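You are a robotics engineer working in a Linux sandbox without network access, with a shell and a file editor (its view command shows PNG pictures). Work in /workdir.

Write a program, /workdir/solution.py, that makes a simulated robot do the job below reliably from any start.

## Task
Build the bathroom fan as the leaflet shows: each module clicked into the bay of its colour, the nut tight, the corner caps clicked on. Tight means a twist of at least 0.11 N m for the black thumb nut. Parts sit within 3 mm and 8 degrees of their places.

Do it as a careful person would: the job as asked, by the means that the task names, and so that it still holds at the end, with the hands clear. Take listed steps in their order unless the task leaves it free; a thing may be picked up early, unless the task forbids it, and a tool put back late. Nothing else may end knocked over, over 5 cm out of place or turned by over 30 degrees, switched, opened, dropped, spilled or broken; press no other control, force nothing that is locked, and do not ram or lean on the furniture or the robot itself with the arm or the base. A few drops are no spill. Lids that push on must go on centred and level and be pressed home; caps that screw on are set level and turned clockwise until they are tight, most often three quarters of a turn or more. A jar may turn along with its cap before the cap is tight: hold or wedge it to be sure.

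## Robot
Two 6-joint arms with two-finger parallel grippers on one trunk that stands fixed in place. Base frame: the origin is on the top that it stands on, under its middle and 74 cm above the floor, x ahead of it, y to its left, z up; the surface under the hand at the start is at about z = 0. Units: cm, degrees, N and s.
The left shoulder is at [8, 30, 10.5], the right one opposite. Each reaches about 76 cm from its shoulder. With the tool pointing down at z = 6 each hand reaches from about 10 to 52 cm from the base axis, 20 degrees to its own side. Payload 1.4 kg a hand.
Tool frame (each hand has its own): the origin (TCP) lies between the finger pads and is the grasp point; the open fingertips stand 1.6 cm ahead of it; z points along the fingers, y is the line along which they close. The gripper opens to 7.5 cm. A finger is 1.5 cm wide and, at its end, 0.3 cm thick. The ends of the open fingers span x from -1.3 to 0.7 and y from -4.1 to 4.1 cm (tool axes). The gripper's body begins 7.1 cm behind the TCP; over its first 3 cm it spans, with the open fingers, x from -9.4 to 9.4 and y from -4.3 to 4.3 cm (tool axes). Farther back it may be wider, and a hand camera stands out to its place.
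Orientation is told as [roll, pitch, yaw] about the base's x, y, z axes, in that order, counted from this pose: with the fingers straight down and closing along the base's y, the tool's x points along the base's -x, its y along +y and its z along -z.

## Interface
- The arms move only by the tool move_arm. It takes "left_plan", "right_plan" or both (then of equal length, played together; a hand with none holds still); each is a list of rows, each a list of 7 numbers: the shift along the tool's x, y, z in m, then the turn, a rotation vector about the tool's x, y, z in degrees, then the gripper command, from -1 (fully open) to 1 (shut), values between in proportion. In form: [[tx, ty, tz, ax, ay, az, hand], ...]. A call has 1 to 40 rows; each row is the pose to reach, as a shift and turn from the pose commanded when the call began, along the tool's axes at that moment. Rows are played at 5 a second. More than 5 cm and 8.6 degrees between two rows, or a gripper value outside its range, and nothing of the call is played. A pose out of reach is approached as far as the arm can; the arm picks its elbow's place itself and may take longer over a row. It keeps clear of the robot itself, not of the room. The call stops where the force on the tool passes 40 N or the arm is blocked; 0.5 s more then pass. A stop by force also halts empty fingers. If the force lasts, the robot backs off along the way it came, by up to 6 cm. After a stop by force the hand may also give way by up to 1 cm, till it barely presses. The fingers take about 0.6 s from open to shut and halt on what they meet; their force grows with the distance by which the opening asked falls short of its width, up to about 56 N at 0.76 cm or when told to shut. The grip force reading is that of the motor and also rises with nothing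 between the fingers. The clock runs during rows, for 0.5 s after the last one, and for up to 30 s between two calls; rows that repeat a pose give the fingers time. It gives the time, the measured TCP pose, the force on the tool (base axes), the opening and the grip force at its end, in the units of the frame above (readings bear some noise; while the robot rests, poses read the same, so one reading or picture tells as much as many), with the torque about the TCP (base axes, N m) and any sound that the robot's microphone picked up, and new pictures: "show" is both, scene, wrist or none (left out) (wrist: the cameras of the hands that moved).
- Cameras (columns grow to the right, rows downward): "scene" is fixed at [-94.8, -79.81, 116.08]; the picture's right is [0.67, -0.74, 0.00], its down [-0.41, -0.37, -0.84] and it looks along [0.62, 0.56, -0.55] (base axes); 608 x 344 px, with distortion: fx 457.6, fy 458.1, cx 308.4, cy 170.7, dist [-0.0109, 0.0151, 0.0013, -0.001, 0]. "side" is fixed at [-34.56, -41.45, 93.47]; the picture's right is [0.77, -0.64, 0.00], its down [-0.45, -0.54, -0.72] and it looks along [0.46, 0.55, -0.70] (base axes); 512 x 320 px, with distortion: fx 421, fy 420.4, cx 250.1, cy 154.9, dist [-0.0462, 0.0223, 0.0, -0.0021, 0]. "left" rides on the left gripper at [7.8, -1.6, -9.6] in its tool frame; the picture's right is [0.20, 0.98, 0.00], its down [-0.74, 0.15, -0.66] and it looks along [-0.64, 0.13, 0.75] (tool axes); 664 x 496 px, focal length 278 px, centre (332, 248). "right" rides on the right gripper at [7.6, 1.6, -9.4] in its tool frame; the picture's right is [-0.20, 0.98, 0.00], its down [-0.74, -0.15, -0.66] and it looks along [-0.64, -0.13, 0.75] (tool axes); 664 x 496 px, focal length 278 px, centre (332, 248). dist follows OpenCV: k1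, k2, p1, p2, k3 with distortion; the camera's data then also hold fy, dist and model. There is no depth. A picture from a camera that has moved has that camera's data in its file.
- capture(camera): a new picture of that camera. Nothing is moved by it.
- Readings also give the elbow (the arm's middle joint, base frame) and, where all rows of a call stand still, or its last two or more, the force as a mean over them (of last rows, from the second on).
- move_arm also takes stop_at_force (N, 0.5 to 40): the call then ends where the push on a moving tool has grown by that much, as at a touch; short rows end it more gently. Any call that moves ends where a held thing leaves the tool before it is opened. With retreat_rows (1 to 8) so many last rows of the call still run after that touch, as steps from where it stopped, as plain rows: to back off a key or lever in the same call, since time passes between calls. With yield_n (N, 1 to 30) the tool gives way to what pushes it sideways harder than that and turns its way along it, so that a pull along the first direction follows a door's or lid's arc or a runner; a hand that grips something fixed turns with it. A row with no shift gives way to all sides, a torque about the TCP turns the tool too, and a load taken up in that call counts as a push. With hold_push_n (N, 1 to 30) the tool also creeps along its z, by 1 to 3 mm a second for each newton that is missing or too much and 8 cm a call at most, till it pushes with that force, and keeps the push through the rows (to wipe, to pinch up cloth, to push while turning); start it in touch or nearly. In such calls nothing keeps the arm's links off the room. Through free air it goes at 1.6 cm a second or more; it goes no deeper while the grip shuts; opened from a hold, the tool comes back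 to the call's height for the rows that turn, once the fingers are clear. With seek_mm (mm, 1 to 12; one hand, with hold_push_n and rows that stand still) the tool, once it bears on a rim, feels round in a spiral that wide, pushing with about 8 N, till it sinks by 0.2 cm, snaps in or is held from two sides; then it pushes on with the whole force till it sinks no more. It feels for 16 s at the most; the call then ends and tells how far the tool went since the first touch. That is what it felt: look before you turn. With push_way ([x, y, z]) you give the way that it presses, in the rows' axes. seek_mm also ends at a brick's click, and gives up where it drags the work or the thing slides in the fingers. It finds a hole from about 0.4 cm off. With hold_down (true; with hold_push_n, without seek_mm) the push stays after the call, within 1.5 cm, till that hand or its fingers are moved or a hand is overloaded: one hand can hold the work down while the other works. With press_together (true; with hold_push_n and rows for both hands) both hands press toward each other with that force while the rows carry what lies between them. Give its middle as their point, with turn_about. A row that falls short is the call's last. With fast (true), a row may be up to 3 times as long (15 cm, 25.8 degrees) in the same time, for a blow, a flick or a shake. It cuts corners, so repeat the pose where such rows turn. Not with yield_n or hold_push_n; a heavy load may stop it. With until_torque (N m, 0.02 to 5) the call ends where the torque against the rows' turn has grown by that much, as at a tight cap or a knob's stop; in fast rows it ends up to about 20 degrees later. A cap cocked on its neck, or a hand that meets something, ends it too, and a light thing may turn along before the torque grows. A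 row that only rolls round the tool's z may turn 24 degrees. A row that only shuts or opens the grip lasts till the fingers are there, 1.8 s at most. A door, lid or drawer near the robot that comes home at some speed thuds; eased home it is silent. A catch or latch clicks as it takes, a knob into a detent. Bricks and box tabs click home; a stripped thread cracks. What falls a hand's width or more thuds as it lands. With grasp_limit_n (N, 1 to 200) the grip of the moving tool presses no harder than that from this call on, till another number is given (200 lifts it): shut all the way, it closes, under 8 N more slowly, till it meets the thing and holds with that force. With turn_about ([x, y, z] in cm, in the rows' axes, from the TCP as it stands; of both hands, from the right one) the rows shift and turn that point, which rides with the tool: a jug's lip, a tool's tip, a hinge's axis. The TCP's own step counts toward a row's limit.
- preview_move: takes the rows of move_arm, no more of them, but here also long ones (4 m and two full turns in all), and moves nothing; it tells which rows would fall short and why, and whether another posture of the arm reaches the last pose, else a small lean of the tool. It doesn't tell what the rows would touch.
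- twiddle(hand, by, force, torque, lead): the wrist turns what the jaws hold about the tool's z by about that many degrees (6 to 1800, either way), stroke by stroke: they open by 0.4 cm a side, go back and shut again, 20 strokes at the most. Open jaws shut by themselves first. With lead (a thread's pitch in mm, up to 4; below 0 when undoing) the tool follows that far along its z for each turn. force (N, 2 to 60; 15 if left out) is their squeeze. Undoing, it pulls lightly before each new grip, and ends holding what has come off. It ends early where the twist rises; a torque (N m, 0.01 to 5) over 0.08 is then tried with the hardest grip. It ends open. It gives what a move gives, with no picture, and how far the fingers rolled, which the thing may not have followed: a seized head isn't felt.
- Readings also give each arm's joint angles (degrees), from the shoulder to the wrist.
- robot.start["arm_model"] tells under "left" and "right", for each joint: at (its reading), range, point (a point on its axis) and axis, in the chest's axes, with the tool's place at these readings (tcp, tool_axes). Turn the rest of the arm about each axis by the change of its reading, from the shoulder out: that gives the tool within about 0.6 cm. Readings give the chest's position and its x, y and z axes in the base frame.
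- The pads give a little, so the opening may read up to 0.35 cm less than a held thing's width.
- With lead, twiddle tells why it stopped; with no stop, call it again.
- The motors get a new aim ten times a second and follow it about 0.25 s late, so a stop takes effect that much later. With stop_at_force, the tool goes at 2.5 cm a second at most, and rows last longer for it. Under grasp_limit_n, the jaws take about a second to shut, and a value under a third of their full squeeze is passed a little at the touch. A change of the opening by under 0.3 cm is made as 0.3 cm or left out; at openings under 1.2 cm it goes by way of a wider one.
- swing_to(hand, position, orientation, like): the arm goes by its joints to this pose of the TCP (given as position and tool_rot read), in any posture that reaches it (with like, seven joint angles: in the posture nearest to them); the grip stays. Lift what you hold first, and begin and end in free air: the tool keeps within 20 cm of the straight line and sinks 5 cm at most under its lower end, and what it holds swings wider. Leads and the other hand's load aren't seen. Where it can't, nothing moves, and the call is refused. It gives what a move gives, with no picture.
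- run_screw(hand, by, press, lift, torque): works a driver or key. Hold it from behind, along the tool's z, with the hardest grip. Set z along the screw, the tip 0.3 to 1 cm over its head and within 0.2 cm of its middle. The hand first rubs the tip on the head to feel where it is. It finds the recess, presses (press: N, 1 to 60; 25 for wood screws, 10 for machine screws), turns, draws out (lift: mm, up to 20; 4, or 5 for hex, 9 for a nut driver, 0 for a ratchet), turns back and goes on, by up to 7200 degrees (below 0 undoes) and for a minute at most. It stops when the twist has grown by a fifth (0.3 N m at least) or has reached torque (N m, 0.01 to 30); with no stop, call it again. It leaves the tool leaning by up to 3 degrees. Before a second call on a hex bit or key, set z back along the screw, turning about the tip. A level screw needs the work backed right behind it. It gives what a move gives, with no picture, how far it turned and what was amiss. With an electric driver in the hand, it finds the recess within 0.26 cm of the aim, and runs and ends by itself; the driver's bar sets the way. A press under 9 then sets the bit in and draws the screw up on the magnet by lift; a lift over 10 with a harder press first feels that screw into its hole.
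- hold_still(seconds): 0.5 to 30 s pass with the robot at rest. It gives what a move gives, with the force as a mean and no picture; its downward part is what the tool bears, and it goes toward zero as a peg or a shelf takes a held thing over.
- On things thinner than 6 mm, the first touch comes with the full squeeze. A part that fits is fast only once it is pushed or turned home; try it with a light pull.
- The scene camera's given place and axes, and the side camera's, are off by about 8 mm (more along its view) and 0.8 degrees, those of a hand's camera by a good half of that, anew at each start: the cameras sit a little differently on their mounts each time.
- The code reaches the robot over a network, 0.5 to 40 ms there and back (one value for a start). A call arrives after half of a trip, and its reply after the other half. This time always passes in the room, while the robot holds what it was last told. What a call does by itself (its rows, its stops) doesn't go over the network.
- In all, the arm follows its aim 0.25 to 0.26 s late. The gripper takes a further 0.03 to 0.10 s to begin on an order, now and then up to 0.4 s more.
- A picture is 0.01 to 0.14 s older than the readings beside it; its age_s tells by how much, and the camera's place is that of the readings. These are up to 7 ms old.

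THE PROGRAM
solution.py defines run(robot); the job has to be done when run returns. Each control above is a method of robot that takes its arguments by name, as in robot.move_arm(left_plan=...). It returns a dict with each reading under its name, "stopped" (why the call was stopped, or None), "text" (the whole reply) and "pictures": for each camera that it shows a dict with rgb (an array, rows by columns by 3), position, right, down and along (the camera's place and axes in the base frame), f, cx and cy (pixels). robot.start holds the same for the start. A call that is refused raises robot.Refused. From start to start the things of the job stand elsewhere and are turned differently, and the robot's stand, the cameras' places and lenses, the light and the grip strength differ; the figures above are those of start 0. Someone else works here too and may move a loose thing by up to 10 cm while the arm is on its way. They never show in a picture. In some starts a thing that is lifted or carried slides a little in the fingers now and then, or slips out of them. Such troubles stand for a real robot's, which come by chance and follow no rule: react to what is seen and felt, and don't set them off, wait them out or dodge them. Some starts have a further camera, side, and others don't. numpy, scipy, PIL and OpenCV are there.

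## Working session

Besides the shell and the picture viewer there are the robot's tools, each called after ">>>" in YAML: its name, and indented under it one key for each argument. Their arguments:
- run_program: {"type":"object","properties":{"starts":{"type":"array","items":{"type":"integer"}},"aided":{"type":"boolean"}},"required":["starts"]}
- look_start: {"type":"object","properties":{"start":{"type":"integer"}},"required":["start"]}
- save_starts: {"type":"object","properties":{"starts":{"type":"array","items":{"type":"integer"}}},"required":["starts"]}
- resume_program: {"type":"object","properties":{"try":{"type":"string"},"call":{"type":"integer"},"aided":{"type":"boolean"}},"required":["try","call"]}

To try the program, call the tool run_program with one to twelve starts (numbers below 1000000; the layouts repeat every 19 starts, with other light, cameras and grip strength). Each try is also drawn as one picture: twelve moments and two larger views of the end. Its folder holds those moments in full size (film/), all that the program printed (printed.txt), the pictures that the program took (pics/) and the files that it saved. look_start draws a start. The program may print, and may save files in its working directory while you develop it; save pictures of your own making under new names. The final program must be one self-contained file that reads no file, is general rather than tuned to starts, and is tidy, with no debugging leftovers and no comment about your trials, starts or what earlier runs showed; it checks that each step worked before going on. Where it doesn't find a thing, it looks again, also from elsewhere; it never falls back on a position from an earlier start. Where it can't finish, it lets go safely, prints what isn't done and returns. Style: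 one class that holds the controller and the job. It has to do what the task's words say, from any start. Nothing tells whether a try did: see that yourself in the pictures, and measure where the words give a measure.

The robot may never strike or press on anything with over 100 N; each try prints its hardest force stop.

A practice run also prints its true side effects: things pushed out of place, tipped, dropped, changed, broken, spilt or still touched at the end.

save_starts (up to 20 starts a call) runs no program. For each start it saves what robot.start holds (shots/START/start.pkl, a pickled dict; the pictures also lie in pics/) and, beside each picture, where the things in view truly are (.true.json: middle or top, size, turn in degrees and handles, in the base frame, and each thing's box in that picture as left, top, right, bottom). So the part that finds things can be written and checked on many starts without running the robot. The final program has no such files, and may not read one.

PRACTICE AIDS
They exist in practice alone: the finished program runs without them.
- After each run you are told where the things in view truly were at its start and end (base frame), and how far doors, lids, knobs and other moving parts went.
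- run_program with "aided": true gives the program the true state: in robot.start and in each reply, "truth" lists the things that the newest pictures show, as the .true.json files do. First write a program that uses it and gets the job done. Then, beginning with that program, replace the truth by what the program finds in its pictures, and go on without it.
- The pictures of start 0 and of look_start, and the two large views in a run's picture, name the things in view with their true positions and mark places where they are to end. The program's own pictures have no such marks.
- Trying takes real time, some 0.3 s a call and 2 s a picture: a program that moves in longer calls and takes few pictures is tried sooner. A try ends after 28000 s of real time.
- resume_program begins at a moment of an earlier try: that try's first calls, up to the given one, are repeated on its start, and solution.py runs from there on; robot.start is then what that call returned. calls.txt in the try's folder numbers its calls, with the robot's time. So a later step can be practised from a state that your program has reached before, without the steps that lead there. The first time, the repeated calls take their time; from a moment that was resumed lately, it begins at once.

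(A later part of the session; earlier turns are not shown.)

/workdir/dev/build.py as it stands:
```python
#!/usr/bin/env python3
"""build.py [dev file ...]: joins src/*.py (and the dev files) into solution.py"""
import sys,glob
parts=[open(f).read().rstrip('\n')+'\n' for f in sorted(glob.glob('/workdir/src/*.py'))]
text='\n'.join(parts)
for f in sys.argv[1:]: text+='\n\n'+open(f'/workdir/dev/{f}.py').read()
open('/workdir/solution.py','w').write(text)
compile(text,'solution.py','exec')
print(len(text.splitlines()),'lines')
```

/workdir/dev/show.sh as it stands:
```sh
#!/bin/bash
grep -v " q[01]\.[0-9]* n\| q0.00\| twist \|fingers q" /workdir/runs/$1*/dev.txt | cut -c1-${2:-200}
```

>>> run_program:
  starts: [0]
  aided: true

```text
start 0: the program ran to its end; ended at 980 s after 513 calls; force stops 0; side effects: xfan cell is still touched; picture: runs/020_start0/film.png
truly, at the start (base frame, cm): fan motor middle [15.5, 42.9, 3.6], turned 175.0 degrees; grey impeller middle [20.5, 63.3, 1.2], turned 104.0 degrees; fan grille middle [32.7, 47.2, 1.9], turned -83.0 degrees; green timer module middle [18.1, -9.2, 0.9], turned -92.0 degrees; orange terminal block middle [30.6, 6.7, 0.9], turned 16.0 degrees; black capacitor middle [11.6, 6.5, 0.9], turned -110.0 degrees; blue damp sensor middle [29.2, -12.7, 0.9], turned -71.0 degrees; black thumb nut middle [7.8, 16.1, 0.7], turned 176.0 degrees; grey corner cap middle [18.1, 6.4, 0.7], turned -106.0 degrees; grey corner cap middle [26.0, 1.7, 0.7], turned 71.0 degrees; grey corner cap middle [30.5, 2.7, 0.7], turned -82.0 degrees; grey corner cap middle [28.5, 11.9, 0.7], turned 161.0 degrees; fan carton middle [52.0, -27.0, 8.5], turned -99.0 degrees; fan housing middle [26.5, 25.0, 5.9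], turned -90.0 degrees; leaflet middle [57.6, 18.7, 13.3], turned -103.0 degrees
truly, at the end (base frame, cm): grey impeller middle [26.4, 24.9, 6.7], turned 10.0 degrees; fan grille middle [32.7, 47.2, 1.9], turned -83.0 degrees; green timer module middle [18.1, -9.2, 0.9], turned -92.0 degrees; orange terminal block middle [30.6, 6.7, 0.9], turned 16.0 degrees; black capacitor middle [8.1, 58.4, 4.4], turned 1.0 degrees; blue damp sensor middle [26.5, 18.9, 8.3], turned -91.0 degrees; black thumb nut middle [26.5, 25.0, 8.6], turned -176.0 degrees; grey corner cap middle [14.1, 13.8, 0.7], turned -109.0 degrees; grey corner cap middle [26.0, 1.7, 0.7], turned 71.0 degrees; grey corner cap middle [30.5, 2.7, 0.7], turned -82.0 degrees; grey corner cap middle [28.5, 11.9, 0.7], turned 161.0 degrees; fan carton middle [52.0, -27.0, 8.5], turned -99.0 degrees; fan housing middle [26.5, 25.0, 5.9], turned -90.0 degrees
STUCK the black part couldn't be put in
```

```bash
cd /workdir && dev/show.sh 020 | head -150
```

```text
#10 survey left [-22. -43.  92.  82.  17. -33.] cam [ 9. 37. 33.] miss ['motor', 'impeller', 'nut', 'blue', 'black', 'orange', 'green', 'grille', 'cap', 'cap', 'cap', 'cap']
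#12 survey left [ -23.   -1.  103.   81.   12. -100.] cam [36. 33. 25.] miss ['motor', 'impeller', 'nut', 'blue', 'black', 'orange', 'green', 'grille', 'cap', 'cap', 'cap', 'cap']
#15 survey left [ 35. -39. 113.  75. -18. -68.] cam [ 9. 43. 25.] miss ['motor', 'impeller', 'nut', 'blue', 'black', 'orange', 'green', 'grille', 'cap', 'cap', 'cap', 'cap']
   FOUND grille q0.78 err [-0.22  0.04] z 0.16 yaw err -0.3
#18 survey left [11.  5. 90. 80. -9. 66.] cam [34. 22. 28.] miss ['motor', 'impeller', 'nut', 'blue', 'black', 'orange', 'green', 'cap', 'cap', 'cap', 'cap']
#20 survey left [ 46. -12. 114.  82. -16.  88.] cam [31. 36. 26.] miss ['motor', 'impeller', 'nut', 'blue', 'black', 'orange', 'green', 'cap', 'cap', 'cap', 'cap']
#22 survey left [ 42. -30.  95.  82. -20.  88.] cam [26. 29. 41.] miss ['motor', 'impeller', 'nut', 'blue', 'black', 'orange', 'green', 'cap', 'cap', 'cap', 'cap']
#25 survey left [-69. -23. 100.  81.  23.  53.] cam [ 4. 14. 26.] miss ['motor', 'impeller', 'nut', 'blue', 'black', 'orange', 'green', 'cap', 'cap', 'cap', 'cap']
#27 survey left [-52.   0. 105.  64.  10.  40.] cam [12.  9. 19.] miss ['motor', 'impeller', 'nut', 'blue', 'black', 'orange', 'green', 'cap', 'cap', 'cap', 'cap']
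   FOUND orange q1.00 err [ 0.1  -0.16] z -0.02 yaw err 1.0
   FOUND cap q0.96 err [ 0.07 -0.14] z 0.08 
   FOUND cap q0.98 err [ 0.05 -0.11] z 0.10 
   FOUND cap q0.94 err [-0.03 -0.09] z 0.03 
   FOUND cap q0.95 err [-0.04 -0.17] z 0.02 
#29 survey left [ 12. -13. 124.  62.  24. -35.] cam [14. 40. 21.] miss ['motor', 'impeller', 'nut', 'blue', 'black', 'green']
#31 survey left [ 27. -13. 118.  76.  14. -35.] cam [10. 41. 23.] miss ['motor', 'impeller', 'nut', 'blue', 'black', 'green']
#33 survey left [ 35. -27. 125.  62.  21. -32.] cam [ 7. 40. 21.] miss ['motor', 'impeller', 'nut', 'blue', 'black', 'green']
   FOUND motor q0.79 err [-0.16  0.38] z 0.11 yaw err -0.6
#35 survey left [-33. -39. 138.  61. -24.  36.] cam [ 4. 18. 20.] miss ['impeller', 'nut', 'blue', 'black', 'green']
   FOUND black q1.00 err [ 0.11 -0.39] z -0.22 yaw err 0.2
   FOUND nut q0.84 err [-0.02 -0.14] z 0.16 
#37 survey left [-48.  16.  98.  35.  -6.  60.] cam [21. -5. 17.] miss ['impeller', 'blue', 'green']
   FOUND blue q0.98 err [-0.04 -0.43] z 0.20 yaw err -0.2
#39 survey left [ 46.  13. 100.  46.   7.  -9.] cam [22. 49. 14.] miss ['impeller', 'green']
   FOUND impeller q0.91 err [-0.05  0.55] z 0.07 
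#41 survey left [-48.  24.  83.  72. -19.  77.] cam [19. -7. 23.] miss ['green']
   FOUND green q0.84 err [-0.25 -0.32] z 0.08 yaw err -0.7
#41 ===== pick motor left cost 0.7 tilt 0 w 4.1 t=73 [13.81 43.26] -> [25.1  25.06  1.8 ]
#54   bear motor h1.55 F4 c0.0 -> Fz 2 at [0.02 0.39 1.67] ('true h 1.7', 80.0, 2)
#55   bear motor h1.50 F5 c0.3 -> Fz 4 at [0.01 0.21 1.55] ('true h 1.5', 80.0, 2)
#56   bear motor h1.50 F5 c0.5 -> Fz 4 at [0.03 0.21 1.55] ('true h 1.5', 80.0, 2)
#60   bear motor h1.55 F4 c0.0 -> Fz 3 at [0.07 0.36 1.68] ('true h 1.6', 80.0, 2)
#61   bear motor h1.50 F5 c0.3 -> Fz 3 at [0.06 0.08 1.52] ('true h 1.5', 80.0, 3)
#62   bear motor h1.50 F5 c0.5 -> Fz 0 at [0.06 0.02 1.56] ('true h 1.5', 80.0, 2)
#66   bear motor h1.55 F4 c0.0 -> Fz 5 at [0.03 0.48 1.68] ('true h 1.7', 80.0, 2)
#67   bear motor h1.50 F5 c0.3 -> Fz 2 at [-0.04  0.27  1.53] ('true h 1.5', 79.0, 2)
#68   bear motor h1.50 F5 c0.5 -> Fz 2 at [0.   0.24 1.54] ('true h 1.5', 80.0, 2)
#71   bear motor h1.55 F4 c0.0 -> Fz 2 at [0.02 0.45 1.69] ('true h 1.7', 80.0, 2)
#72   bear motor h1.50 F5 c0.3 -> Fz 2 at [0.   0.23 1.56] ('true h 1.5', 80.0, 2)
#73   bear motor h1.50 F5 c0.5 -> Fz 3 at [0.03 0.18 1.56] ('true h 1.6', 80.0, 2)
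#76   bear motor h1.55 F4 c0.0 -> Fz 2 at [0.03 0.42 1.69] ('true h 1.7', 80.0, 2)
#77   bear motor h1.50 F5 c0.3 -> Fz 2 at [-0.02  0.25  1.53] ('true h 1.6', 80.0, 2)
#78   bear motor h1.50 F5 c0.5 -> Fz 2 at [0.07 0.12 1.5 ] ('true h 1.5', 80.0, 2)
Setback: the motor part doesn't go in
#83   bear motor h-0.10 F4 c0.0 -> Fz 2 at [-0.07  0.07  0.06] ('true h -1.8', 168.0, 0)
#86 ===== pick motor left cost 0.5 tilt 0 w 4.1 t=241 [ 5.88 57.  ] -> [25.1  25.06  1.8 ]
#100   bear motor h1.55 F4 c0.0 -> Fz 1 at [0.01 0.13 1.53] ('true h 1.5', 87.0, 2)
#101   bear motor h1.50 F5 c0.3 -> Fz -2 at [-0.05  0.01  0.96] ('true h 0.9', 88.0, 1)
#102   bear motor h0.26 F5 c0.0 -> Fz 0 at [-0.02  0.07 -0.01] ('true h 0.0', 88.0, 1)
#103   bear motor h0.00 F9 c0.0 -> Fz 6 at [ 0.06  0.11 -0.07] ('true h 0.0', 88.0, 1)
#106 ===== pick impeller left cost 0.1 tilt 0 w 3.2 t=288 [18.77 63.86] -> [25.1  25.07  5.5 ]
#119   bear impeller h3.35 F4 c0.0 -> Fz 4 at [0.03 0.39 3.44] ('true h 3.4', 13.0, 1)
#120   bear impeller h3.30 F5 c0.3 -> Fz -0 at [0.07 0.1  2.65] ('true h 2.7', 13.0, 1)
#121   bear impeller h1.95 F5 c0.0 -> Fz 0 at [0.08 0.06 1.58] ('true h 1.6', 13.0, 0)
#122   bear impeller h0.88 F5 c0.0 -> Fz 1 at [0.11 0.09 0.47] ('true h 0.5', 13.0, 0)
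#123   bear impeller h0.00 F5 c0.0 -> Fz 5 at [ 0.1   0.12 -0.07] ('true h 0.0', 13.0, 0)
#124   bear impeller h0.00 F9 c0.0 -> Fz 6 at [ 0.09  0.13 -0.11] ('true h 0.0', 13.0, 0)
#127 ===== pick nut left cost 0.4 tilt 0 w 2.2 t=339 [ 6.46 15.89] -> [25.1  25.07  8.5 ]
#139   bear nut h0.35 F4 c0.0 -> Fz 0 at [ 0.  -0.1  0. ] ('true h 0.1', -154.0, 2)
#140   bear nut h0.30 F5 c0.3 -> Fz -1 at [ 0.01 -0.03 -0.17] ('true h 0.0', -154.0, 1)
#141   bear nut h0.00 F9 c0.0 -> Fz 8 at [ 0.01 -0.07 -0.22] ('true h 0.0', -153.0, 1)
#450 ===== pick blue left cost 1.3 tilt 0 w 1.8 t=859 [ 28.04 -13.05] -> [25.14 18.95  7.4 ]
#451 ===== pick blue left cost 2.1 tilt 5 w 1.8 t=859 [ 28.04 -13.05] -> [25.14 18.95  7.4 ]
#452 ===== pick blue left cost 2.1 tilt 5 w 1.8 t=859 [ 28.04 -13.05] -> [25.14 18.95  7.4 ]
#467   bear blue h0.35 F4 c0.0 -> Fz 1 at [ 0.02 -0.09  0.11] ('true h 0.4', -91.0, 0)
#468   bear blue h0.30 F5 c0.3 -> Fz 2 at [ 0.05 -0.11 -0.12] ('true h 0.1', -91.0, 0)
#469   bear blue h0.00 F10 c0.0 -> Fz 6 at [ 0.01 -0.09 -0.2 ] ('true h 0.1', -91.0, 1)
#470   bear blue h0.00 F15 c0.0 -> Fz 11 at [ 0.01 -0.06 -0.24] ('true h 0.1', -91.0, 0)
  #471 move_arm: heard: snap
#471   bear blue h0.00 F20 c0.0 -> Fz 15 at [ 0.12 -0.1  -0.38] ('true h 0.0', -91.0, 0)
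#474 ===== pick black left cost 2.7 tilt 10 w 1.8 t=912 [10.46  6.07] -> [25.05 31.19  7.4 ]
#487   bear black h0.35 F4 c0.0 -> Fz 0 at [-0.1  -0.67 -0.22] ('true h 0.3', -89.0, 6)
#488   bear black h0.00 F10 c0.0 -> Fz 10 at [-0.08 -0.88 -0.39] ('true h 0.3', -89.0, 6)
#489   bear black h0.00 F15 c0.0 -> Fz 12 at [-0.14 -0.94 -0.45] ('true h 0.4', -89.0, 6)
#490   bear black h0.00 F20 c0.0 -> Fz 18 at [-0.13 -1.02 -0.51] ('true h 0.3', -89.0, 6)
#491   bear black h0.00 F26 c0.0 -> Fz 22 at [-0.13 -1.09 -0.61] ('true h 0.3', -89.0, 6)
Setback: the black part isn't held as it should be
Setback: the black part isn't held as it should be
Setback: the black part isn't held as it should be
Setback: the black part isn't held as it should be
Setback: the black part isn't held as it should be
Setback: the black part isn't held as it should be
Setback: the black part isn't held as it should be
Setback: the black part isn't held as it should be
STUCK the black part couldn't be put in
```

```bash
cd /workdir; ls; wc -l src/* dev/*.py; cat dev/go.sh dev/show.sh; cat src/a_head.py src/a_init.py
```

```text
dev
layouts.txt
pics
runs
shots
solution.py
src
start0
viz
   188 src/a_head.py
    12 src/a_init.py
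   355 src/b_arm.py
   393 src/c_see.py
    83 src/d_chart.py
   221 src/e_find.py
   385 src/f_job.py
    82 dev/aid.py
    27 dev/base.py
     9 dev/build.py
    48 dev/cal0.py
    15 dev/crop.py
    43 dev/ex10.py
    48 dev/ex11.py
    34 dev/ex12.py
    46 dev/ex2.py
    25 dev/ex3.py
    26 dev/ex4.py
    28 dev/ex5.py
     8 dev/ex6.py
    18 dev/ex7.py
    10 dev/ex8.py
    15 dev/ex9.py
    21 dev/fit_cal.py
    21 dev/fit_fing.py
    64 dev/fit_fing2.py
    72 dev/fit_housing.py
    19 dev/fit_parts.py
    20 dev/fit_parts2.py
    36 dev/geo.py
     6 dev/job.py
    80 dev/kin.py
    10 dev/load.py
    12 dev/main.py
    18 dev/mont.py
    56 dev/prep.py
    46 dev/res.py
    13 dev/resume.py
    60 dev/shapefit.py
    48 dev/spy.py
    10 dev/t1.py
    23 dev/v1.py
     6 dev/v2.py
    26 dev/v3.py
  2786 total
#!/bin/bash
cd /workdir; python3 dev/build.py spy aid main "$@"
#!/bin/bash
grep -v " q[01]\.[0-9]* n\| q0.00\| twist \|fingers q" /workdir/runs/$1*/dev.txt | cut -c1-${2:-200}
"""Builds the bathroom fan: motor, impeller, nut, four modules, grille, four caps.

Lengths are in cm, angles in degrees and forces in N. A pose is a 4 x 4 matrix. A twist is a shift and
a rotation vector along the world's axes. A part's origin is the middle of its underside. A posture is
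the six joint angles as the motors read them, signed alike for both arms.
"""
import itertools
from types import SimpleNamespace as Record

import cv2
import numpy as np
from scipy.spatial import ConvexHull
from scipy.spatial.transform import Rotation

# The robot.
UPPER_ARM, FOREARM, WRIST, TOOL = 26.4, (-6.0, 24.5), 7.4, (4.4, 0.0, 16.63)
STIFFNESS = np.array([80.0, 80.0, 80.0, 10.0, 10.0, 10.0])      # N m per radian
FULL_OPENING = 7.5
FINGERS_DOWN = np.diag([-1.0, 1.0, -1.0, 1.0])
FINGER_FRONT = np.array([[0.65, 0.25, 1.55], [0.68, 0.72, -1.13], [0.68, 2.25, -4.8]])
FINGER_BACK = np.array([[-0.62, 0.0, 1.5], [-2.2, 0.0, -0.5], [-2.95, 0.0, -2.5], [-3.95, 0.0, -5.0]])
# Balls (x, y, z, radius) that cover a finger, counted from its pad, and the rest of the hand.
FINGER_BALLS = np.array(
    [[0.45, 0.12, 1.35, 0.22], [-0.45, 0.12, 1.3, 0.22], [0.35, 0.2, 0.5, 0.35], [-1.0, 0.2, 0.5, 0.35],
     [0.25, 0.3, -0.5, 0.45], [-1.7, 0.3, -0.6, 0.45], [0.1, 0.5, -1.9, 0.6], [-2.1, 0.5, -2.0, 0.6],
     [-0.2, 0.8, -3.5, 0.95], [-2.4, 0.8, -3.6, 0.95], [-0.4, 1.2, -5.4, 1.25], [-2.9, 1.2, -5.6, 1.25],
     [-5.4, 1.2, -7.0, 1.25]])
HAND_BALLS = np.array(
    [[x, y, -8.4, 1.6] for x in (-1.0, -4.4, -7.8) for y in (-3.2, 0.0, 3.2)]
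    + [[-4.4, 0.0, -11.2, 3.2], [-4.4, 0.0, -14.5, 3.2], [3.0, 0.0, -11.0, 1.6]])
# Balls on the links: (number of the joint that carries it, x, y, z, radius).
LINK_BALLS = np.array(
    [[1, 0, 0, 8, 3.4], [1, 0, 0, 14, 3.4], [1, 0, 0, 20, 3.6], [2, 0, 0, 0, 4.6], [2, -5.5, 0, 6, 3.8],
     [2, -6, 0, 12, 3.2], [2, -6, 0, 18, 3.2], [2, -6, 0, 24.5, 3.9], [3, 3.5, 0, -3, 3.0],
     [3, 5.5, 0, -7.4, 3.2], [3, 0, 0, -7.4, 3.2]])
# What is unknown about an arm: base shift and tilt, joint offsets, sag, camera shift and turn.
ARM_DOUBT = np.array([1.2, 1.2, 0.8, 0.4, 0.4] + [1.0, 1.5, 1.5, 3.0, 2.5, 2.0] + [0.5] * 3
                     + [0.35] * 3 + [0.35] * 3)
JOINT_PLAY = np.array([0.17, 0.1, 0.12, 0.18, 0.22, 0.22])

# The map of the table: its corner, its cells along x and y, and their size; the chart has cells of 1 cm.
MAP_CORNER, MAP_SHAPE, CELL = np.array([-36.0, -96.0]), (448, 768), 0.25
CHART = MAP_CORNER + np.moveaxis(np.indices(np.array(MAP_SHAPE) // 4), 0, -1)
LEVELS, TALLEST = (0.0, 3.0, 9.0, 18.0), 28.0
# From the logarithms of red, green and blue to brightness, greenness and warmth.
TINTS = np.array([[1 / 3, 1 / 3, 1 / 3], [-0.5, 1, -0.5], [0.5, 0, -0.5]])

# The fan. "half" and "radius" give a part's outline, "nip" the height of the fingertips on it.
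PLATE, WELL, BAY_WALL, PIN_TOP, CUP_RIM, PIN = 7.4, 4.6, 7.9, 10.8, 3.6, 6.59
CORNERS = np.array([[-1, -1], [1, -1], [1, 1], [-1, 1]])
BAYS = {"blue": (6.12, 0.0), "black": (-6.12, 0.0), "orange": (0.0, -6.12), "green": (0.0, 6.12)}
MODULE = dict(radius=0.0, top=1.7, nip=0.75, folds=2, entry=7.9, seat=7.4, swivel=3.0, clicks=True)
ROUND = dict(half=(0, 0), folds=12, swivel=0.0, clicks=False)
KINDS = {
    "motor": Record(**dict(ROUND, radius=2.06, top=3.6, nip=2.5, entry=3.5, seat=1.8, folds=2, swivel=5.0)),
    "impeller": Record(**dict(ROUND, radius=1.61, top=2.4, nip=1.5, entry=9.0, seat=5.5)),
    "nut": Record(**dict(ROUND, radius=1.1, top=1.4, nip=0.4, entry=9.0, seat=8.5)),
    "blue": Record(half=(0.9, 1.2), **MODULE),
    "black": Record(half=(0.9, 1.45), **MODULE),
    "orange": Record(half=(1.6, 0.9), **MODULE),
    "green": Record(half=(2.1, 0.9), **MODULE),
    "grille": Record(**dict(ROUND, radius=1.95, top=3.8, nip=2.65, entry=9.0, seat=7.6, folds=4, swivel=1.5)),
    "cap": Record(**dict(ROUND, radius=0.8, top=1.4, nip=0.4, entry=10.8, seat=9.8, clicks=True)),
}
NUT_HOME, NUT_PITCH, NUT_TORQUE = 7.9, 0.1, 0.18
GRILLE_FACE, SHAFT_TOP, COPPER_BAND = 2.3, 7.2, (1.11, 2.465)
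LUG = Record(middle=2.21, half=np.array([0.2, 0.2]), top=1.5)
BAY_COLOURS = {"blue": (0.12, 0.3, 0.6), "black": (0.08, 0.08, 0.08), "orange": (1.0, 0.5, 0.1), "green": (0.15, 0.48, 0.15)}
STEPS = ([(kind, (0, 0)) for kind in ("motor", "impeller", "nut")] + list(BAYS.items()) + [("grille", (0, 0))]
         + [("cap", place) for place in PIN * CORNERS])
# Upright blocks (x, y, half x, half y, radius, top) that make up a thing.
BLOCKS = {name: [(0, 0, *kind.half, kind.radius, kind.top)] for name, kind in KINDS.items()}
BLOCKS["motor"] += [(0, 0, 0, 0, 0.35, SHAFT_TOP)]
BLOCKS["impeller"] += [(0, 0, 0, 0, 4.3, 1.4)]
BLOCKS["grille"] += [(0, 0, 8, 8, 0, GRILLE_FACE)]
BLOCKS["housing"] = ([(0, 0, 9, 9, 0, PLATE), (0, 0, 12, 1.5, 0, 0.6)]
                     + [(*xy, 0, 0, 0.8, 9.3) for xy in PIN * CORNERS]
                     + [(*xy, 0, 0, 0.4, PIN_TOP) for xy in PIN * CORNERS])


def shift(x=0.0, y=0.0, z=0.0):
    """The pose, or array of poses, that shifts by so much."""
    way = np.stack(np.broadcast_arrays(x, y, z), -1)
    pose = np.tile(np.eye(4), way.shape[:-1] + (1, 1))
    pose[..., :3, 3] = way
    return pose


def turn(axis, degrees):
    """The pose, or array of poses, that turns about the axis "x", "y" or "z"."""
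    angle = np.radians(degrees)
    i, j = {"x": (1, 2), "y": (2, 0), "z": (0, 1)}[axis]
    pose = np.tile(np.eye(4), np.shape(angle) + (1, 1))
    pose[..., i, i] = pose[..., j, j] = np.cos(angle)
    pose[..., j, i], pose[..., i, j] = np.sin(angle), -np.sin(angle)
    return pose


def carried(pose, points):
    """The points as a pose, or each of an array of poses, carries them."""
    return points @ np.swapaxes(pose[..., :3, :3], -1, -2) + pose[..., None, :3, 3]


def twisted(pose, twist):
    """The pose shifted, and turned about its own origin."""
    result = pose.copy()
    result[:3, :3] = Rotation.from_rotvec(twist[3:], degrees=True).as_matrix() @ pose[:3, :3]
    result[:3, 3] += twist[:3]
    return result


def twist_between(start, end):
    spin = Rotation.from_matrix(end[:3, :3] @ start[:3, :3].T).as_rotvec(degrees=True)
    return np.r_[end[:3, 3] - start[:3, 3], spin]


def hinge_twists(axes, pivots, point):
    """As columns, the twists at a point for one degree about each of these axes."""
    return np.vstack([np.radians(np.cross(axes, point - pivots)).T, np.transpose(axes)])


def heading(pose):
    return np.degrees(np.arctan2(pose[1, 0], pose[0, 0]))


def slant(pose):
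    return np.degrees(np.arccos(np.clip(pose[2, 2], -1, 1)))


def upright(pose):
    return shift(*pose[:3, 3]) @ turn("z", heading(pose))


def grid(*axes):
    """All combinations of the values, as one flat array for each axis."""
    return [values.ravel() for values in np.meshgrid(*axes, indexing="ij")]


def span(reach, step):
    """Evenly spaced values from -reach to reach, zero among them."""
    count = int(np.ceil(reach / step))
    return np.linspace(-reach, reach, 2 * count + 1)


def line(start, end, count, sign=0, trim=0.15):
    """Edge samples (point, tangent, sign); the sign is 1 where it is brighter to the edge's right."""
    start, way = np.array(start, float), np.subtract(end, start)
    points = start + way * np.linspace(trim, 1 - trim, count)[:, None]
    return np.hstack([points, np.tile(np.r_[way / np.linalg.norm(way), sign], (count, 1))])


def arc(centre, radius, count, sign=0, middle=0.0, reach=np.pi):
    """Edge samples on a level circle, anticlockwise, within so many radians of a direction."""
    angle = middle + reach * ((2 * np.arange(count) + 1) / count - 1)
    outward = np.stack([np.cos(angle), np.sin(angle), np.zeros(count)], 1)
    return np.hstack([centre + radius * outward, np.cross([0, 0, 1], outward), np.full((count, 1), sign)])


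def sides(centre, half, z):
    """The four sides of a level rectangle, anticlockwise, as (start, end, outward normal)."""
    for a, b in zip(CORNERS, np.roll(CORNERS, -1, 0)):
        yield np.r_[centre + a * half, z], np.r_[centre + b * half, z], np.r_[(a + b) / 2, 0]


def block_corners(block, bottom=0.0):
    x, y, half_x, half_y, radius, top = block
    outline = arc([x, y, 0], radius, 16)[:, :2] if radius else [x, y] + CORNERS * [half_x, half_y]
    return np.array([[*point, z] for point in outline for z in (bottom, top)])


def disc(radius):
    """A round kernel of that radius in cells."""
    return np.uint8(np.hypot(*np.meshgrid(*[span(np.ceil(radius), 1)] * 2)) <= radius)


def hull_planes(points):
    return np.unique(ConvexHull(points).equations.round(5), axis=0)


class FanBuilder:
    """The controller of both arms and the job."""

    class Stuck(Exception):
        """The job can't go on."""

    class Setback(Exception):
        """A step has failed and may be tried again."""

    def __init__(self, robot):
        self.robot = robot
        self.estimate = np.zeros(3 + 2 * len(ARM_DOUBT))
        self.covariance = np.diag(np.r_[[1e3] * 3, ARM_DOUBT ** 2, ARM_DOUBT ** 2])
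        self.sightings, self.surveys, self.leads, self.clicks = [], [], [], 0
        self.housing = Record(kind="housing", pose=None, fitted=False, seat=np.eye(4))
        self.parts = [Record(kind=kind, pose=None, fitted=False, moved=False, seat=shift(*place, KINDS[kind].seat))
                      for kind, place in STEPS]
        self.arms = [self.describe_arm(name, number) for number, name in enumerate(("left", "right"))]
        self.table = np.zeros(CHART.shape[:2], bool)
        self.curiosity = np.max([np.linalg.norm(CHART - arm.base[:2, 3], axis=2) < 62 for arm in self.arms], 0) * 1.0
        self.margins, self.worker = None, self.arms[0]
```

```bash
cd /workdir; cat src/b_arm.py
```

```text
    # ------------------------------------------------------------------ the arms' geometry

    def describe_arm(self, name, number):
        start = self.robot.start
        model, chest = start["arm_model"][name], np.array(start["chest position"])
        side = 1 if name == "left" else -1
        signs = np.array([-side, 1, 1, 1, side, side])
        limits = (np.delete(model["range"], 2, 0) - np.array([0, 0, 0, 0, 90, 0])[:, None]) * signs[:, None]
        arm = Record(name=name, side=side, limits=np.sort(limits, 1), grip=-1.0, load=None,
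                     base=shift(*(chest + [*model["point"][0][:2], 0]).round(1)), trim=np.zeros(6),
                     unknowns=slice(3 + number * len(ARM_DOUBT), 3 + (number + 1) * len(ARM_DOUBT)),
                     fingers=[], table_tint=None, known=False)
        picture = start["pictures"][name]
        arm.mount = np.linalg.inv(self.read_pose(arm, start)) @ self.stated_camera(picture)
        self.take_readings(arm, start)
        arm.command, arm.home, arm.lookouts = arm.posture, arm.posture[0], self.lookouts(arm)
        return arm

    @staticmethod
    def stated_camera(picture):
        pose = shift(*picture["position"])
        axes = np.transpose([picture["right"], picture["down"], picture["along"]])
        pose[:3, :3] = Rotation.from_matrix(axes).as_matrix()
        return pose

    @staticmethod
    def read_pose(arm, reply):
        roll, pitch, yaw = reply[arm.name + "_tool_rot"]
        return (shift(*reply[arm.name + "_position"]) @ turn("z", yaw) @ turn("y", pitch) @ turn("x", roll)
                @ FINGERS_DOWN)

    def take_readings(self, arm, reply):
        arm.posture = self.joints_for(np.linalg.inv(arm.base) @ self.read_pose(arm, reply))
        arm.width = reply[arm.name + "_width"]
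        self.clicks += any(word in reply["text"].partition("heard:")[2] for word in ("snap", "click"))

    @staticmethod
    def chain(base, angles):
        """The frames of the six joints and of the tool."""
        a = np.moveaxis(angles, -1, 0)
        frames = [base @ turn("z", a[0])]
        for step in (shift(x=2.0) @ turn("y", a[1]), shift(z=UPPER_ARM) @ turn("y", a[2]),
                     shift(FOREARM[0], 0, FOREARM[1]) @ turn("y", a[3] - 180),
                     shift(z=-WRIST) @ turn("x", a[4]), turn("z", a[5]), FINGERS_DOWN @ shift(*TOOL)):
            frames.append(frames[-1] @ step)
        return frames

    @staticmethod
    def joints_for(pose):
        """The joint angles for tool poses told from the arm's base; NaN beyond its reach."""
        wrist = pose[..., :3, 3] - pose[..., :3, :3] @ TOOL
        bearing = np.degrees(np.arctan2(wrist[..., 1], wrist[..., 0]))
        rest = turn("z", -bearing) @ pose @ FINGERS_DOWN
        pitch = np.arctan2(rest[..., 0, 2], rest[..., 2, 2])
        out = np.hypot(wrist[..., 0], wrist[..., 1]) - 2.0 + WRIST * np.sin(pitch)
        up = wrist[..., 2] + WRIST * np.cos(pitch)
        forearm = np.hypot(*FOREARM)
        cosine = (out ** 2 + up ** 2 - UPPER_ARM ** 2 - forearm ** 2) / (2 * UPPER_ARM * forearm)
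        bend = np.arccos(np.where(np.abs(cosine) < 1, cosine, np.nan))
        shoulder = np.arctan2(out, up) - np.arctan2(forearm * np.sin(bend), UPPER_ARM + forearm * cosine)
        elbow = bend + np.arctan2(-FOREARM[0], FOREARM[1])
        others = [shoulder, elbow, pitch + np.pi - shoulder - elbow, np.arcsin(np.clip(-rest[..., 1, 2], -1, 1)),
                  np.arctan2(rest[..., 1, 0], rest[..., 1, 1])]
        return np.stack([bearing, *np.degrees(others)], -1)

    @staticmethod
    def levers(posture):
        """How far the weight hangs out from shoulder, elbow and wrist, counted from a middling posture."""
        shoulder, elbow, wrist = np.moveaxis(np.radians(np.cumsum(posture[..., 1:4], -1)), -1, 0)
        hand, forearm = np.sin(wrist), np.sin(elbow - 0.24) - 1
        return np.stack([np.sin(shoulder) + 0.7 * forearm + 0.2 * hand, forearm + 0.3 * hand, hand], -1)

    def true_base(self, arm):
        return twisted(arm.base, np.r_[self.estimate[arm.unknowns][:5], 0])

    def joint_errors(self, arm, posture):
        known = self.estimate[arm.unknowns]
        errors = np.zeros_like(posture) + known[5:11]
        errors[..., 1:4] += known[11:14] * self.levers(posture)
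        return errors

    def frames(self, arm, posture):
        """Where the joints and the tool truly are at these readings."""
        return self.chain(self.true_base(arm), posture + self.joint_errors(arm, posture))

    def tool(self, arm, posture=None):
        return self.frames(arm, arm.posture if posture is None else posture)[-1]

    def true_mount(self, arm):
        return twisted(arm.mount, self.estimate[arm.unknowns][14:])

    def posture_for(self, arm, pose):
        angles = self.joints_for(np.linalg.inv(self.true_base(arm)) @ pose)
        return angles - self.joint_errors(arm, angles - self.joint_errors(arm, angles))

    @staticmethod
    def leeway(arm, posture):
        """The least angle by which a joint stays off its end."""
        spare = np.minimum(posture - arm.limits[:, 0], arm.limits[:, 1] - posture).min(-1)
        return np.nan_to_num(spare, nan=-90.0)

    def jacobian(self, arm, posture, point):
        frames = self.frames(arm, posture)[:6]
        axes = [frame[:3, k] for frame, k in zip(frames, (2, 1, 1, 1, 0, 2))]
        return hinge_twists(axes, np.array([frame[:3, 3] for frame in frames]), point)

    def bearing(self, arm, point):
        return np.degrees(np.arctan2(point[1] - arm.base[1, 3], point[0] - arm.base[0, 3]))

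    def other(self, arm):
        return self.arms[self.arms[0] is arm]

    # ------------------------------------------------------------------ moving

    def play(self, arm, postures, look=False):
        """Sends the arm through the postures, one a row, counts the clicks and gives the last reply."""
        postures = np.array(postures)
        while len(postures):
            rows = np.linalg.inv(self.chain(arm.base, arm.command)[-1]) @ self.chain(arm.base, postures[:40])[-1]
            spins = Rotation.from_matrix(rows[:, :3, :3]).as_rotvec(degrees=True)
            count = max(1, int(np.cumprod(np.linalg.norm(spins, axis=1) < 100).sum()))
            plan = np.c_[rows[:, :3, 3] / 100, spins, np.full(len(rows), arm.grip)][:count]
            last = count == len(postures)
            reply = self.robot.move_arm(**{arm.name + "_plan": plan.tolist()},
                                        show="wrist" if look and last else "none")
            self.take_readings(arm, reply)
            arm.command, postures = postures[count - 1], postures[count:]
            if reply["stopped"] or "out of reach" in reply["text"]:
                self.realign(arm, reply)
                break
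        reply["halted"] = bool(reply["stopped"]) or "out of reach" in reply["text"]
        return reply

    def realign(self, arm, reply):
        """Makes the commanded pose known again, as the pose that the arm is in."""
        arm.command = arm.posture
        if "commanded pose is now the measured" not in reply["text"]:
            try:
                self.take_readings(arm, self.robot.swing_to(
                    hand=arm.name, position=reply[arm.name + "_position"],
                    orientation=reply[arm.name + "_tool_rot"], like=reply[arm.name + "_joint angles"]))
            except self.robot.Refused:
                pass

    def in_rows(self, arm, path, stride=4.0):
        """The path through these postures cut into rows of at most that stride (one, or one for each leg)."""
        path = np.array(path)
        poses = self.chain(arm.base, path)[-1]
        far = np.linalg.norm(np.diff(poses[:, :3, 3], axis=0), axis=1)
        spin = np.degrees(Rotation.from_matrix(poses[1:, :3, :3] @ np.swapaxes(poses[:-1, :3, :3], 1, 2)).magnitude())
        swing = np.abs(np.diff(path, axis=0)).max(1)
        time = np.r_[0, np.cumsum(np.max([far, spin * 0.58, swing * 0.45], 0) / stride + 1e-6)]
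        marks = np.linspace(0, time[-1], int(np.ceil(time[-1])) + 1)[1:]
        return list(np.stack([np.interp(marks, time, joint) for joint in path.T], 1))

    def straight(self, arm, start, end):
        """Postures along the straight line between two postures' tool poses."""
        first = self.tool(arm, start)
        twist = twist_between(first, self.tool(arm, end))
        path = self.posture_for(arm, np.array([twisted(first, twist * k) for k in np.linspace(0, 1, 9)]))
        path = np.where(np.isnan(path), np.linspace(start, end, 9), path)
        return self.within_limits(arm, path)

    @staticmethod
    def within_limits(arm, postures):
        return np.clip(postures, arm.limits[:, 0] + 2.2, arm.limits[:, 1] - 2.2)

    def quiver(self, arm, posture, point):
        """A small rocking about a point that stirs every joint, and so frees it of its friction."""
        jacobian = self.jacobian(arm, posture, point)
        options = np.array([(1, *signs) for signs in itertools.product((1, -1), repeat=5)]) * [.8, 1, 1, 1, 1, 1]
        best = options[np.argmin(np.linalg.norm(options @ jacobian[:3].T, axis=1))]
        return best - np.linalg.pinv(jacobian[:3]) @ jacobian[:3] @ best

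    def glide(self, arm, pose, stride=1.5, rocks=0, look=False):
        """Takes the tool straight to a pose; with rocks, it dies down there so that friction leaves no error."""
        goal = self.posture_for(arm, pose)
        if self.leeway(arm, goal) < -3:
            raise self.Setback("a pose is out of reach")
        goal = self.within_limits(arm, goal + arm.trim)
        rows = self.in_rows(arm, [arm.command, *self.straight(arm, arm.command, goal)], stride)
        quiver = self.quiver(arm, goal, pose[:3, 3] + pose[:3, 2])
        rows += [goal + quiver * 1.4 * (1 - k / rocks) * (-1) ** k for k in range(rocks)] + [goal]
        reply = self.play(arm, self.within_limits(arm, np.array(rows)), look)
        if rocks and not reply["halted"]:
            lag = goal - arm.posture
            if np.abs(lag).max() < 1.2:
                arm.trim += 0.5 * (lag - arm.trim)
        return reply

    def set_opening(self, arm, width):
        arm.grip = float(np.clip(1 - 2 * width / FULL_OPENING, -1, 1))
        return self.play(arm, [arm.command] * 2)

    # ------------------------------------------------------------------ keeping clear

    def obstacles(self, without=()):
        """Rows of (x, y, heading, half x, half y, radius, top) for all that is known to stand on the table."""
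        rows = [(0, 0, 0, 0, 0, 5.6, 7.0), (-1, 0, 0, 0, 0, 4.4, 70.0)]
        rows += [(*arm.base[:2, 3], 0, 3.6, 10.0, 0, 0.3) for arm in self.arms]
        for thing in self.parts + [self.housing]:
            if thing.pose is not None and not any(thing is other for other in without):
                for x, y, *size, top in BLOCKS[thing.kind]:
                    centre = thing.pose @ [x, y, top, 1]
                    rows.append((*centre[:2], heading(thing.pose), *size, centre[2]))
        return np.array(rows)

    @staticmethod
    def block_distance(blocks, points):
        x, y, angle, half_x, half_y, radius, top = blocks.T.astype(np.float32)
        points = points.astype(np.float32)
        dx, dy = points[..., :1] - x, points[..., 1:2] - y
        cos, sin = np.cos(np.radians(angle)), np.sin(np.radians(angle))
        u, v = np.abs(dx * cos + dy * sin) - half_x, np.abs(dy * cos - dx * sin) - half_y
        beside = np.hypot(np.maximum(u, 0), np.maximum(v, 0)) + np.minimum(np.maximum(u, v), 0) - radius
        above = points[..., 2:] - top
        outside = np.hypot(np.maximum(beside, 0), np.maximum(above, 0))
        return (outside + np.minimum(np.maximum(beside, above), 0)).min(-1)

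    def link_balls(self, frames):
        centres = [carried(frames[int(ball[0])], ball[None, 1:4]) for ball in LINK_BALLS]
        return np.concatenate(centres, -2), LINK_BALLS[:, 4]

    @staticmethod
    def hand_balls(arm):
        return np.vstack([HAND_BALLS, np.r_[arm.mount[:3, 3] - 0.9 * arm.mount[:3, 2], 2.3]])

    @staticmethod
    def load_balls(kind):
        """Points on the outside of a held part, as balls of no size."""
        points = np.vstack([block_corners(block) for block in BLOCKS[kind]])
        if kind == "grille":
            points = np.vstack([points, np.stack(grid(span(8, 1.2), span(8, 1.2), [0.0]), 1)])
        else:
            points = points[::3] if len(points) > 8 else points
        return np.c_[points, np.zeros(len(points))]

    def clearance(self, arm, postures, width, without=(), load=None):
        """For each posture, the room that the fingers have, the load, and the rest of the arm.

        "wary" is the room left if the unexplored parts of the table were sheer walls.
        """
        frames = self.frames(arm, postures)
        finger = FINGER_BALLS + [0, width / 2, 0, 0]
        held = np.zeros((0, 4)) if load is None else self.load_balls(load.part.kind)
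        if load is not None:
            held[:, :3] = carried(load.pose, held[:, :3])
        on_tool = np.vstack([finger, finger * [1, -1, 1, 1], held, self.hand_balls(arm)])
        links, link_sizes = self.link_balls(frames)
        centres = np.concatenate([carried(frames[-1], on_tool[:, :3]), links], 1)
        sizes = np.r_[on_tool[:, 3], link_sizes]
        fingers, body = 2 * len(finger), 2 * len(finger) + len(held)

        partner = self.other(arm)
        partner_frames = self.frames(partner, partner.posture)
        others, other_sizes = self.link_balls(partner_frames)
        partner_hand = np.array([[-4.4, 0, -11, 6.5], [-1, 0, -3.5, 6.5], [7, 0, -10, 4.5]])
        others = np.vstack([others, carried(partner_frames[-1], partner_hand[:, :3]), partner.base[:3, 3] - [0, 0, 3]])
        other_sizes = np.r_[other_sizes, partner_hand[:, 3], 6.0] + 1.5
        apart = (np.linalg.norm(centres[:, :, None] - others, axis=-1) - other_sizes).min(-1)

        sheer, sloped = self.unexplored_distance(centres)
        room = np.min([self.block_distance(self.obstacles(without), centres), sloped, apart], 0)
        if self.housing.pose is not None:
            in_well = WELL - np.linalg.norm(centres[..., :2] - self.housing.pose[:2, 3], axis=-1)
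            inside = (in_well > 0) & (centres[..., 2] < PLATE + 1)
            room[inside] = np.hypot(in_well, np.maximum(centres[..., 2] - PLATE, 0))[inside]
        hand = slice(0, len(on_tool))
        trunk = np.array([(*arm.base[:2, 3], 0, 0, 0, 4.6, 14.0)])
        own = np.linalg.norm(centres[:, hand, None] - links[:, None, :3], axis=-1) - link_sizes[:3]
        room[:, hand] = np.min([room[:, hand], self.block_distance(trunk, centres[:, hand]), own.min(-1)], 0)
        room, floor = room - sizes, centres[..., 2] - sizes
        return Record(fingers=room[:, :fingers].min(1), body=np.minimum(room, floor)[:, body:].min(1),
                      all=np.minimum(room, floor).min(1), wary=(sheer - sizes).min(1))

    def in_plane(self, arm, out, up, least_tilt):
        """Shoulder, elbow and wrist angles for a TCP so far out and up, the hand tilted forward as need be."""
        tilts = np.asarray(least_tilt)[..., None] + np.arange(0, 75, 3)
        postures = self.joints_for(shift(np.asarray(out)[..., None], 0, np.asarray(up)[..., None] - arm.base[2, 3])
                                   @ turn("y", -tilts) @ FINGERS_DOWN)
        postures[np.abs(postures[..., 0]) > 1] = np.nan
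        first = np.argmax(self.leeway(arm, postures) > 5, -1)
        return np.take_along_axis(postures, first[..., None, None], -2)[..., 0, 1:4]

    def raised(self, arm, posture, height, reach):
        """A posture like that one with the hand at least so high and at most so far out."""
        out, _, up = self.chain(shift(z=arm.base[2, 3]), posture * [0, 1, 1, 1, 0, 0])[-1][:3, 3]
        bends = self.in_plane(arm, min(out, reach), max(up, height), (180 - posture[1:4].sum()) / 2)
        result = np.r_[posture[0], bends, posture[4:]]
        return result if self.leeway(arm, result) > 0 else posture

    def route(self, arm, goal):
        """The clearest of the short ways to a posture, in fine steps, and the room at each step."""
        start, best = arm.command, None
        width = max(arm.width, FULL_OPENING * (1 - arm.grip) / 2)
        without = [arm.load.part] if arm.load else []
        ways = [[]]
        for reach, height in itertools.product((99, 36, 26), (8, 12, 16, 21, 27, 34)):
            first, last = (self.raised(arm, end, height, reach) for end in (start, goal))
            if reach == 99:
                ways.append([first, last])
            else:
                ways.append([self.raised(arm, start, height, 99), first, last, self.raised(arm, goal, height, 99)])
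        for vias in ways:
            corners = [start, *vias, goal]
            path = np.vstack([np.linspace(a, b, 2 + int(np.abs(b - a).max() / 1.8))
                              for a, b in zip(corners, corners[1:])])
            room = self.clearance(arm, path, width, without, arm.load)
            gone = np.r_[0, np.cumsum(np.abs(np.diff(path, axis=0)).max(1))]
            cost = gone[-1]
            for have, weight in ((room.all, 500), (room.wary, 12)):
                wanted = np.minimum(2.0, np.minimum(have[0] + 0.12 * gone, have[-1] + 0.12 * (gone[-1] - gone)))
                cost += weight * np.max(wanted - have)
            safe = room.all.min() > min(0.5, room.all[0] - 0.25, room.all[-1] - 0.25)
            if safe and (best is None or cost < best.cost):
                best = Record(cost=cost, path=path, room=room.all)
                if cost < gone[-1] + 20:
                    break
        return best

    def allowed(self, arm, postures):
        """Whether the robot's own check lets the arm through these postures."""
        postures = np.array(postures)[np.unique(np.linspace(0, len(postures) - 1, 40).round().astype(int))]
        rows = np.linalg.inv(self.chain(arm.base, arm.command)[-1]) @ self.chain(arm.base, postures)[-1]
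        spins = Rotation.from_matrix(rows[:, :3, :3]).as_rotvec(degrees=True)
        plan = np.c_[rows[:, :3, 3] / 100, spins, np.full(len(rows), arm.grip)]
        try:
            return "fall short" not in self.robot.preview_move(**{arm.name + "_plan": plan.tolist()})["text"]
        except self.robot.Refused:
            return True

    def travel(self, arm, goal, then=(), look=False):
        """Goes to a posture if a clear way leads there and on through the postures "then"; else gives None."""
        way = self.route(arm, goal)
        if way is None:
            return None
        rows = self.in_rows(arm, way.path, np.clip(0.6 + 0.8 * way.room[1:], 1.4, 4.0)) + [goal]
        if not self.allowed(arm, rows + list(then)):
            return None
        reply = self.play(arm, rows, look)
        if reply["halted"]:
            raise self.Setback("the arm was stopped on its way")
        return reply

    def tuck(self, arm):
        """Draws an arm up and in, on the bearing that it had at the start, where it is out of the way."""
        posture = np.r_[arm.home, self.in_plane(arm, 23.0, 31.0, 0.0), 0, 0]
        if np.abs(posture - arm.command).max() > 1:
            self.travel(arm, posture)

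    def engage(self, arm):
        """Makes room for an arm's work."""
        if arm is not self.worker:
            self.tuck(self.worker)
            self.worker = arm
```

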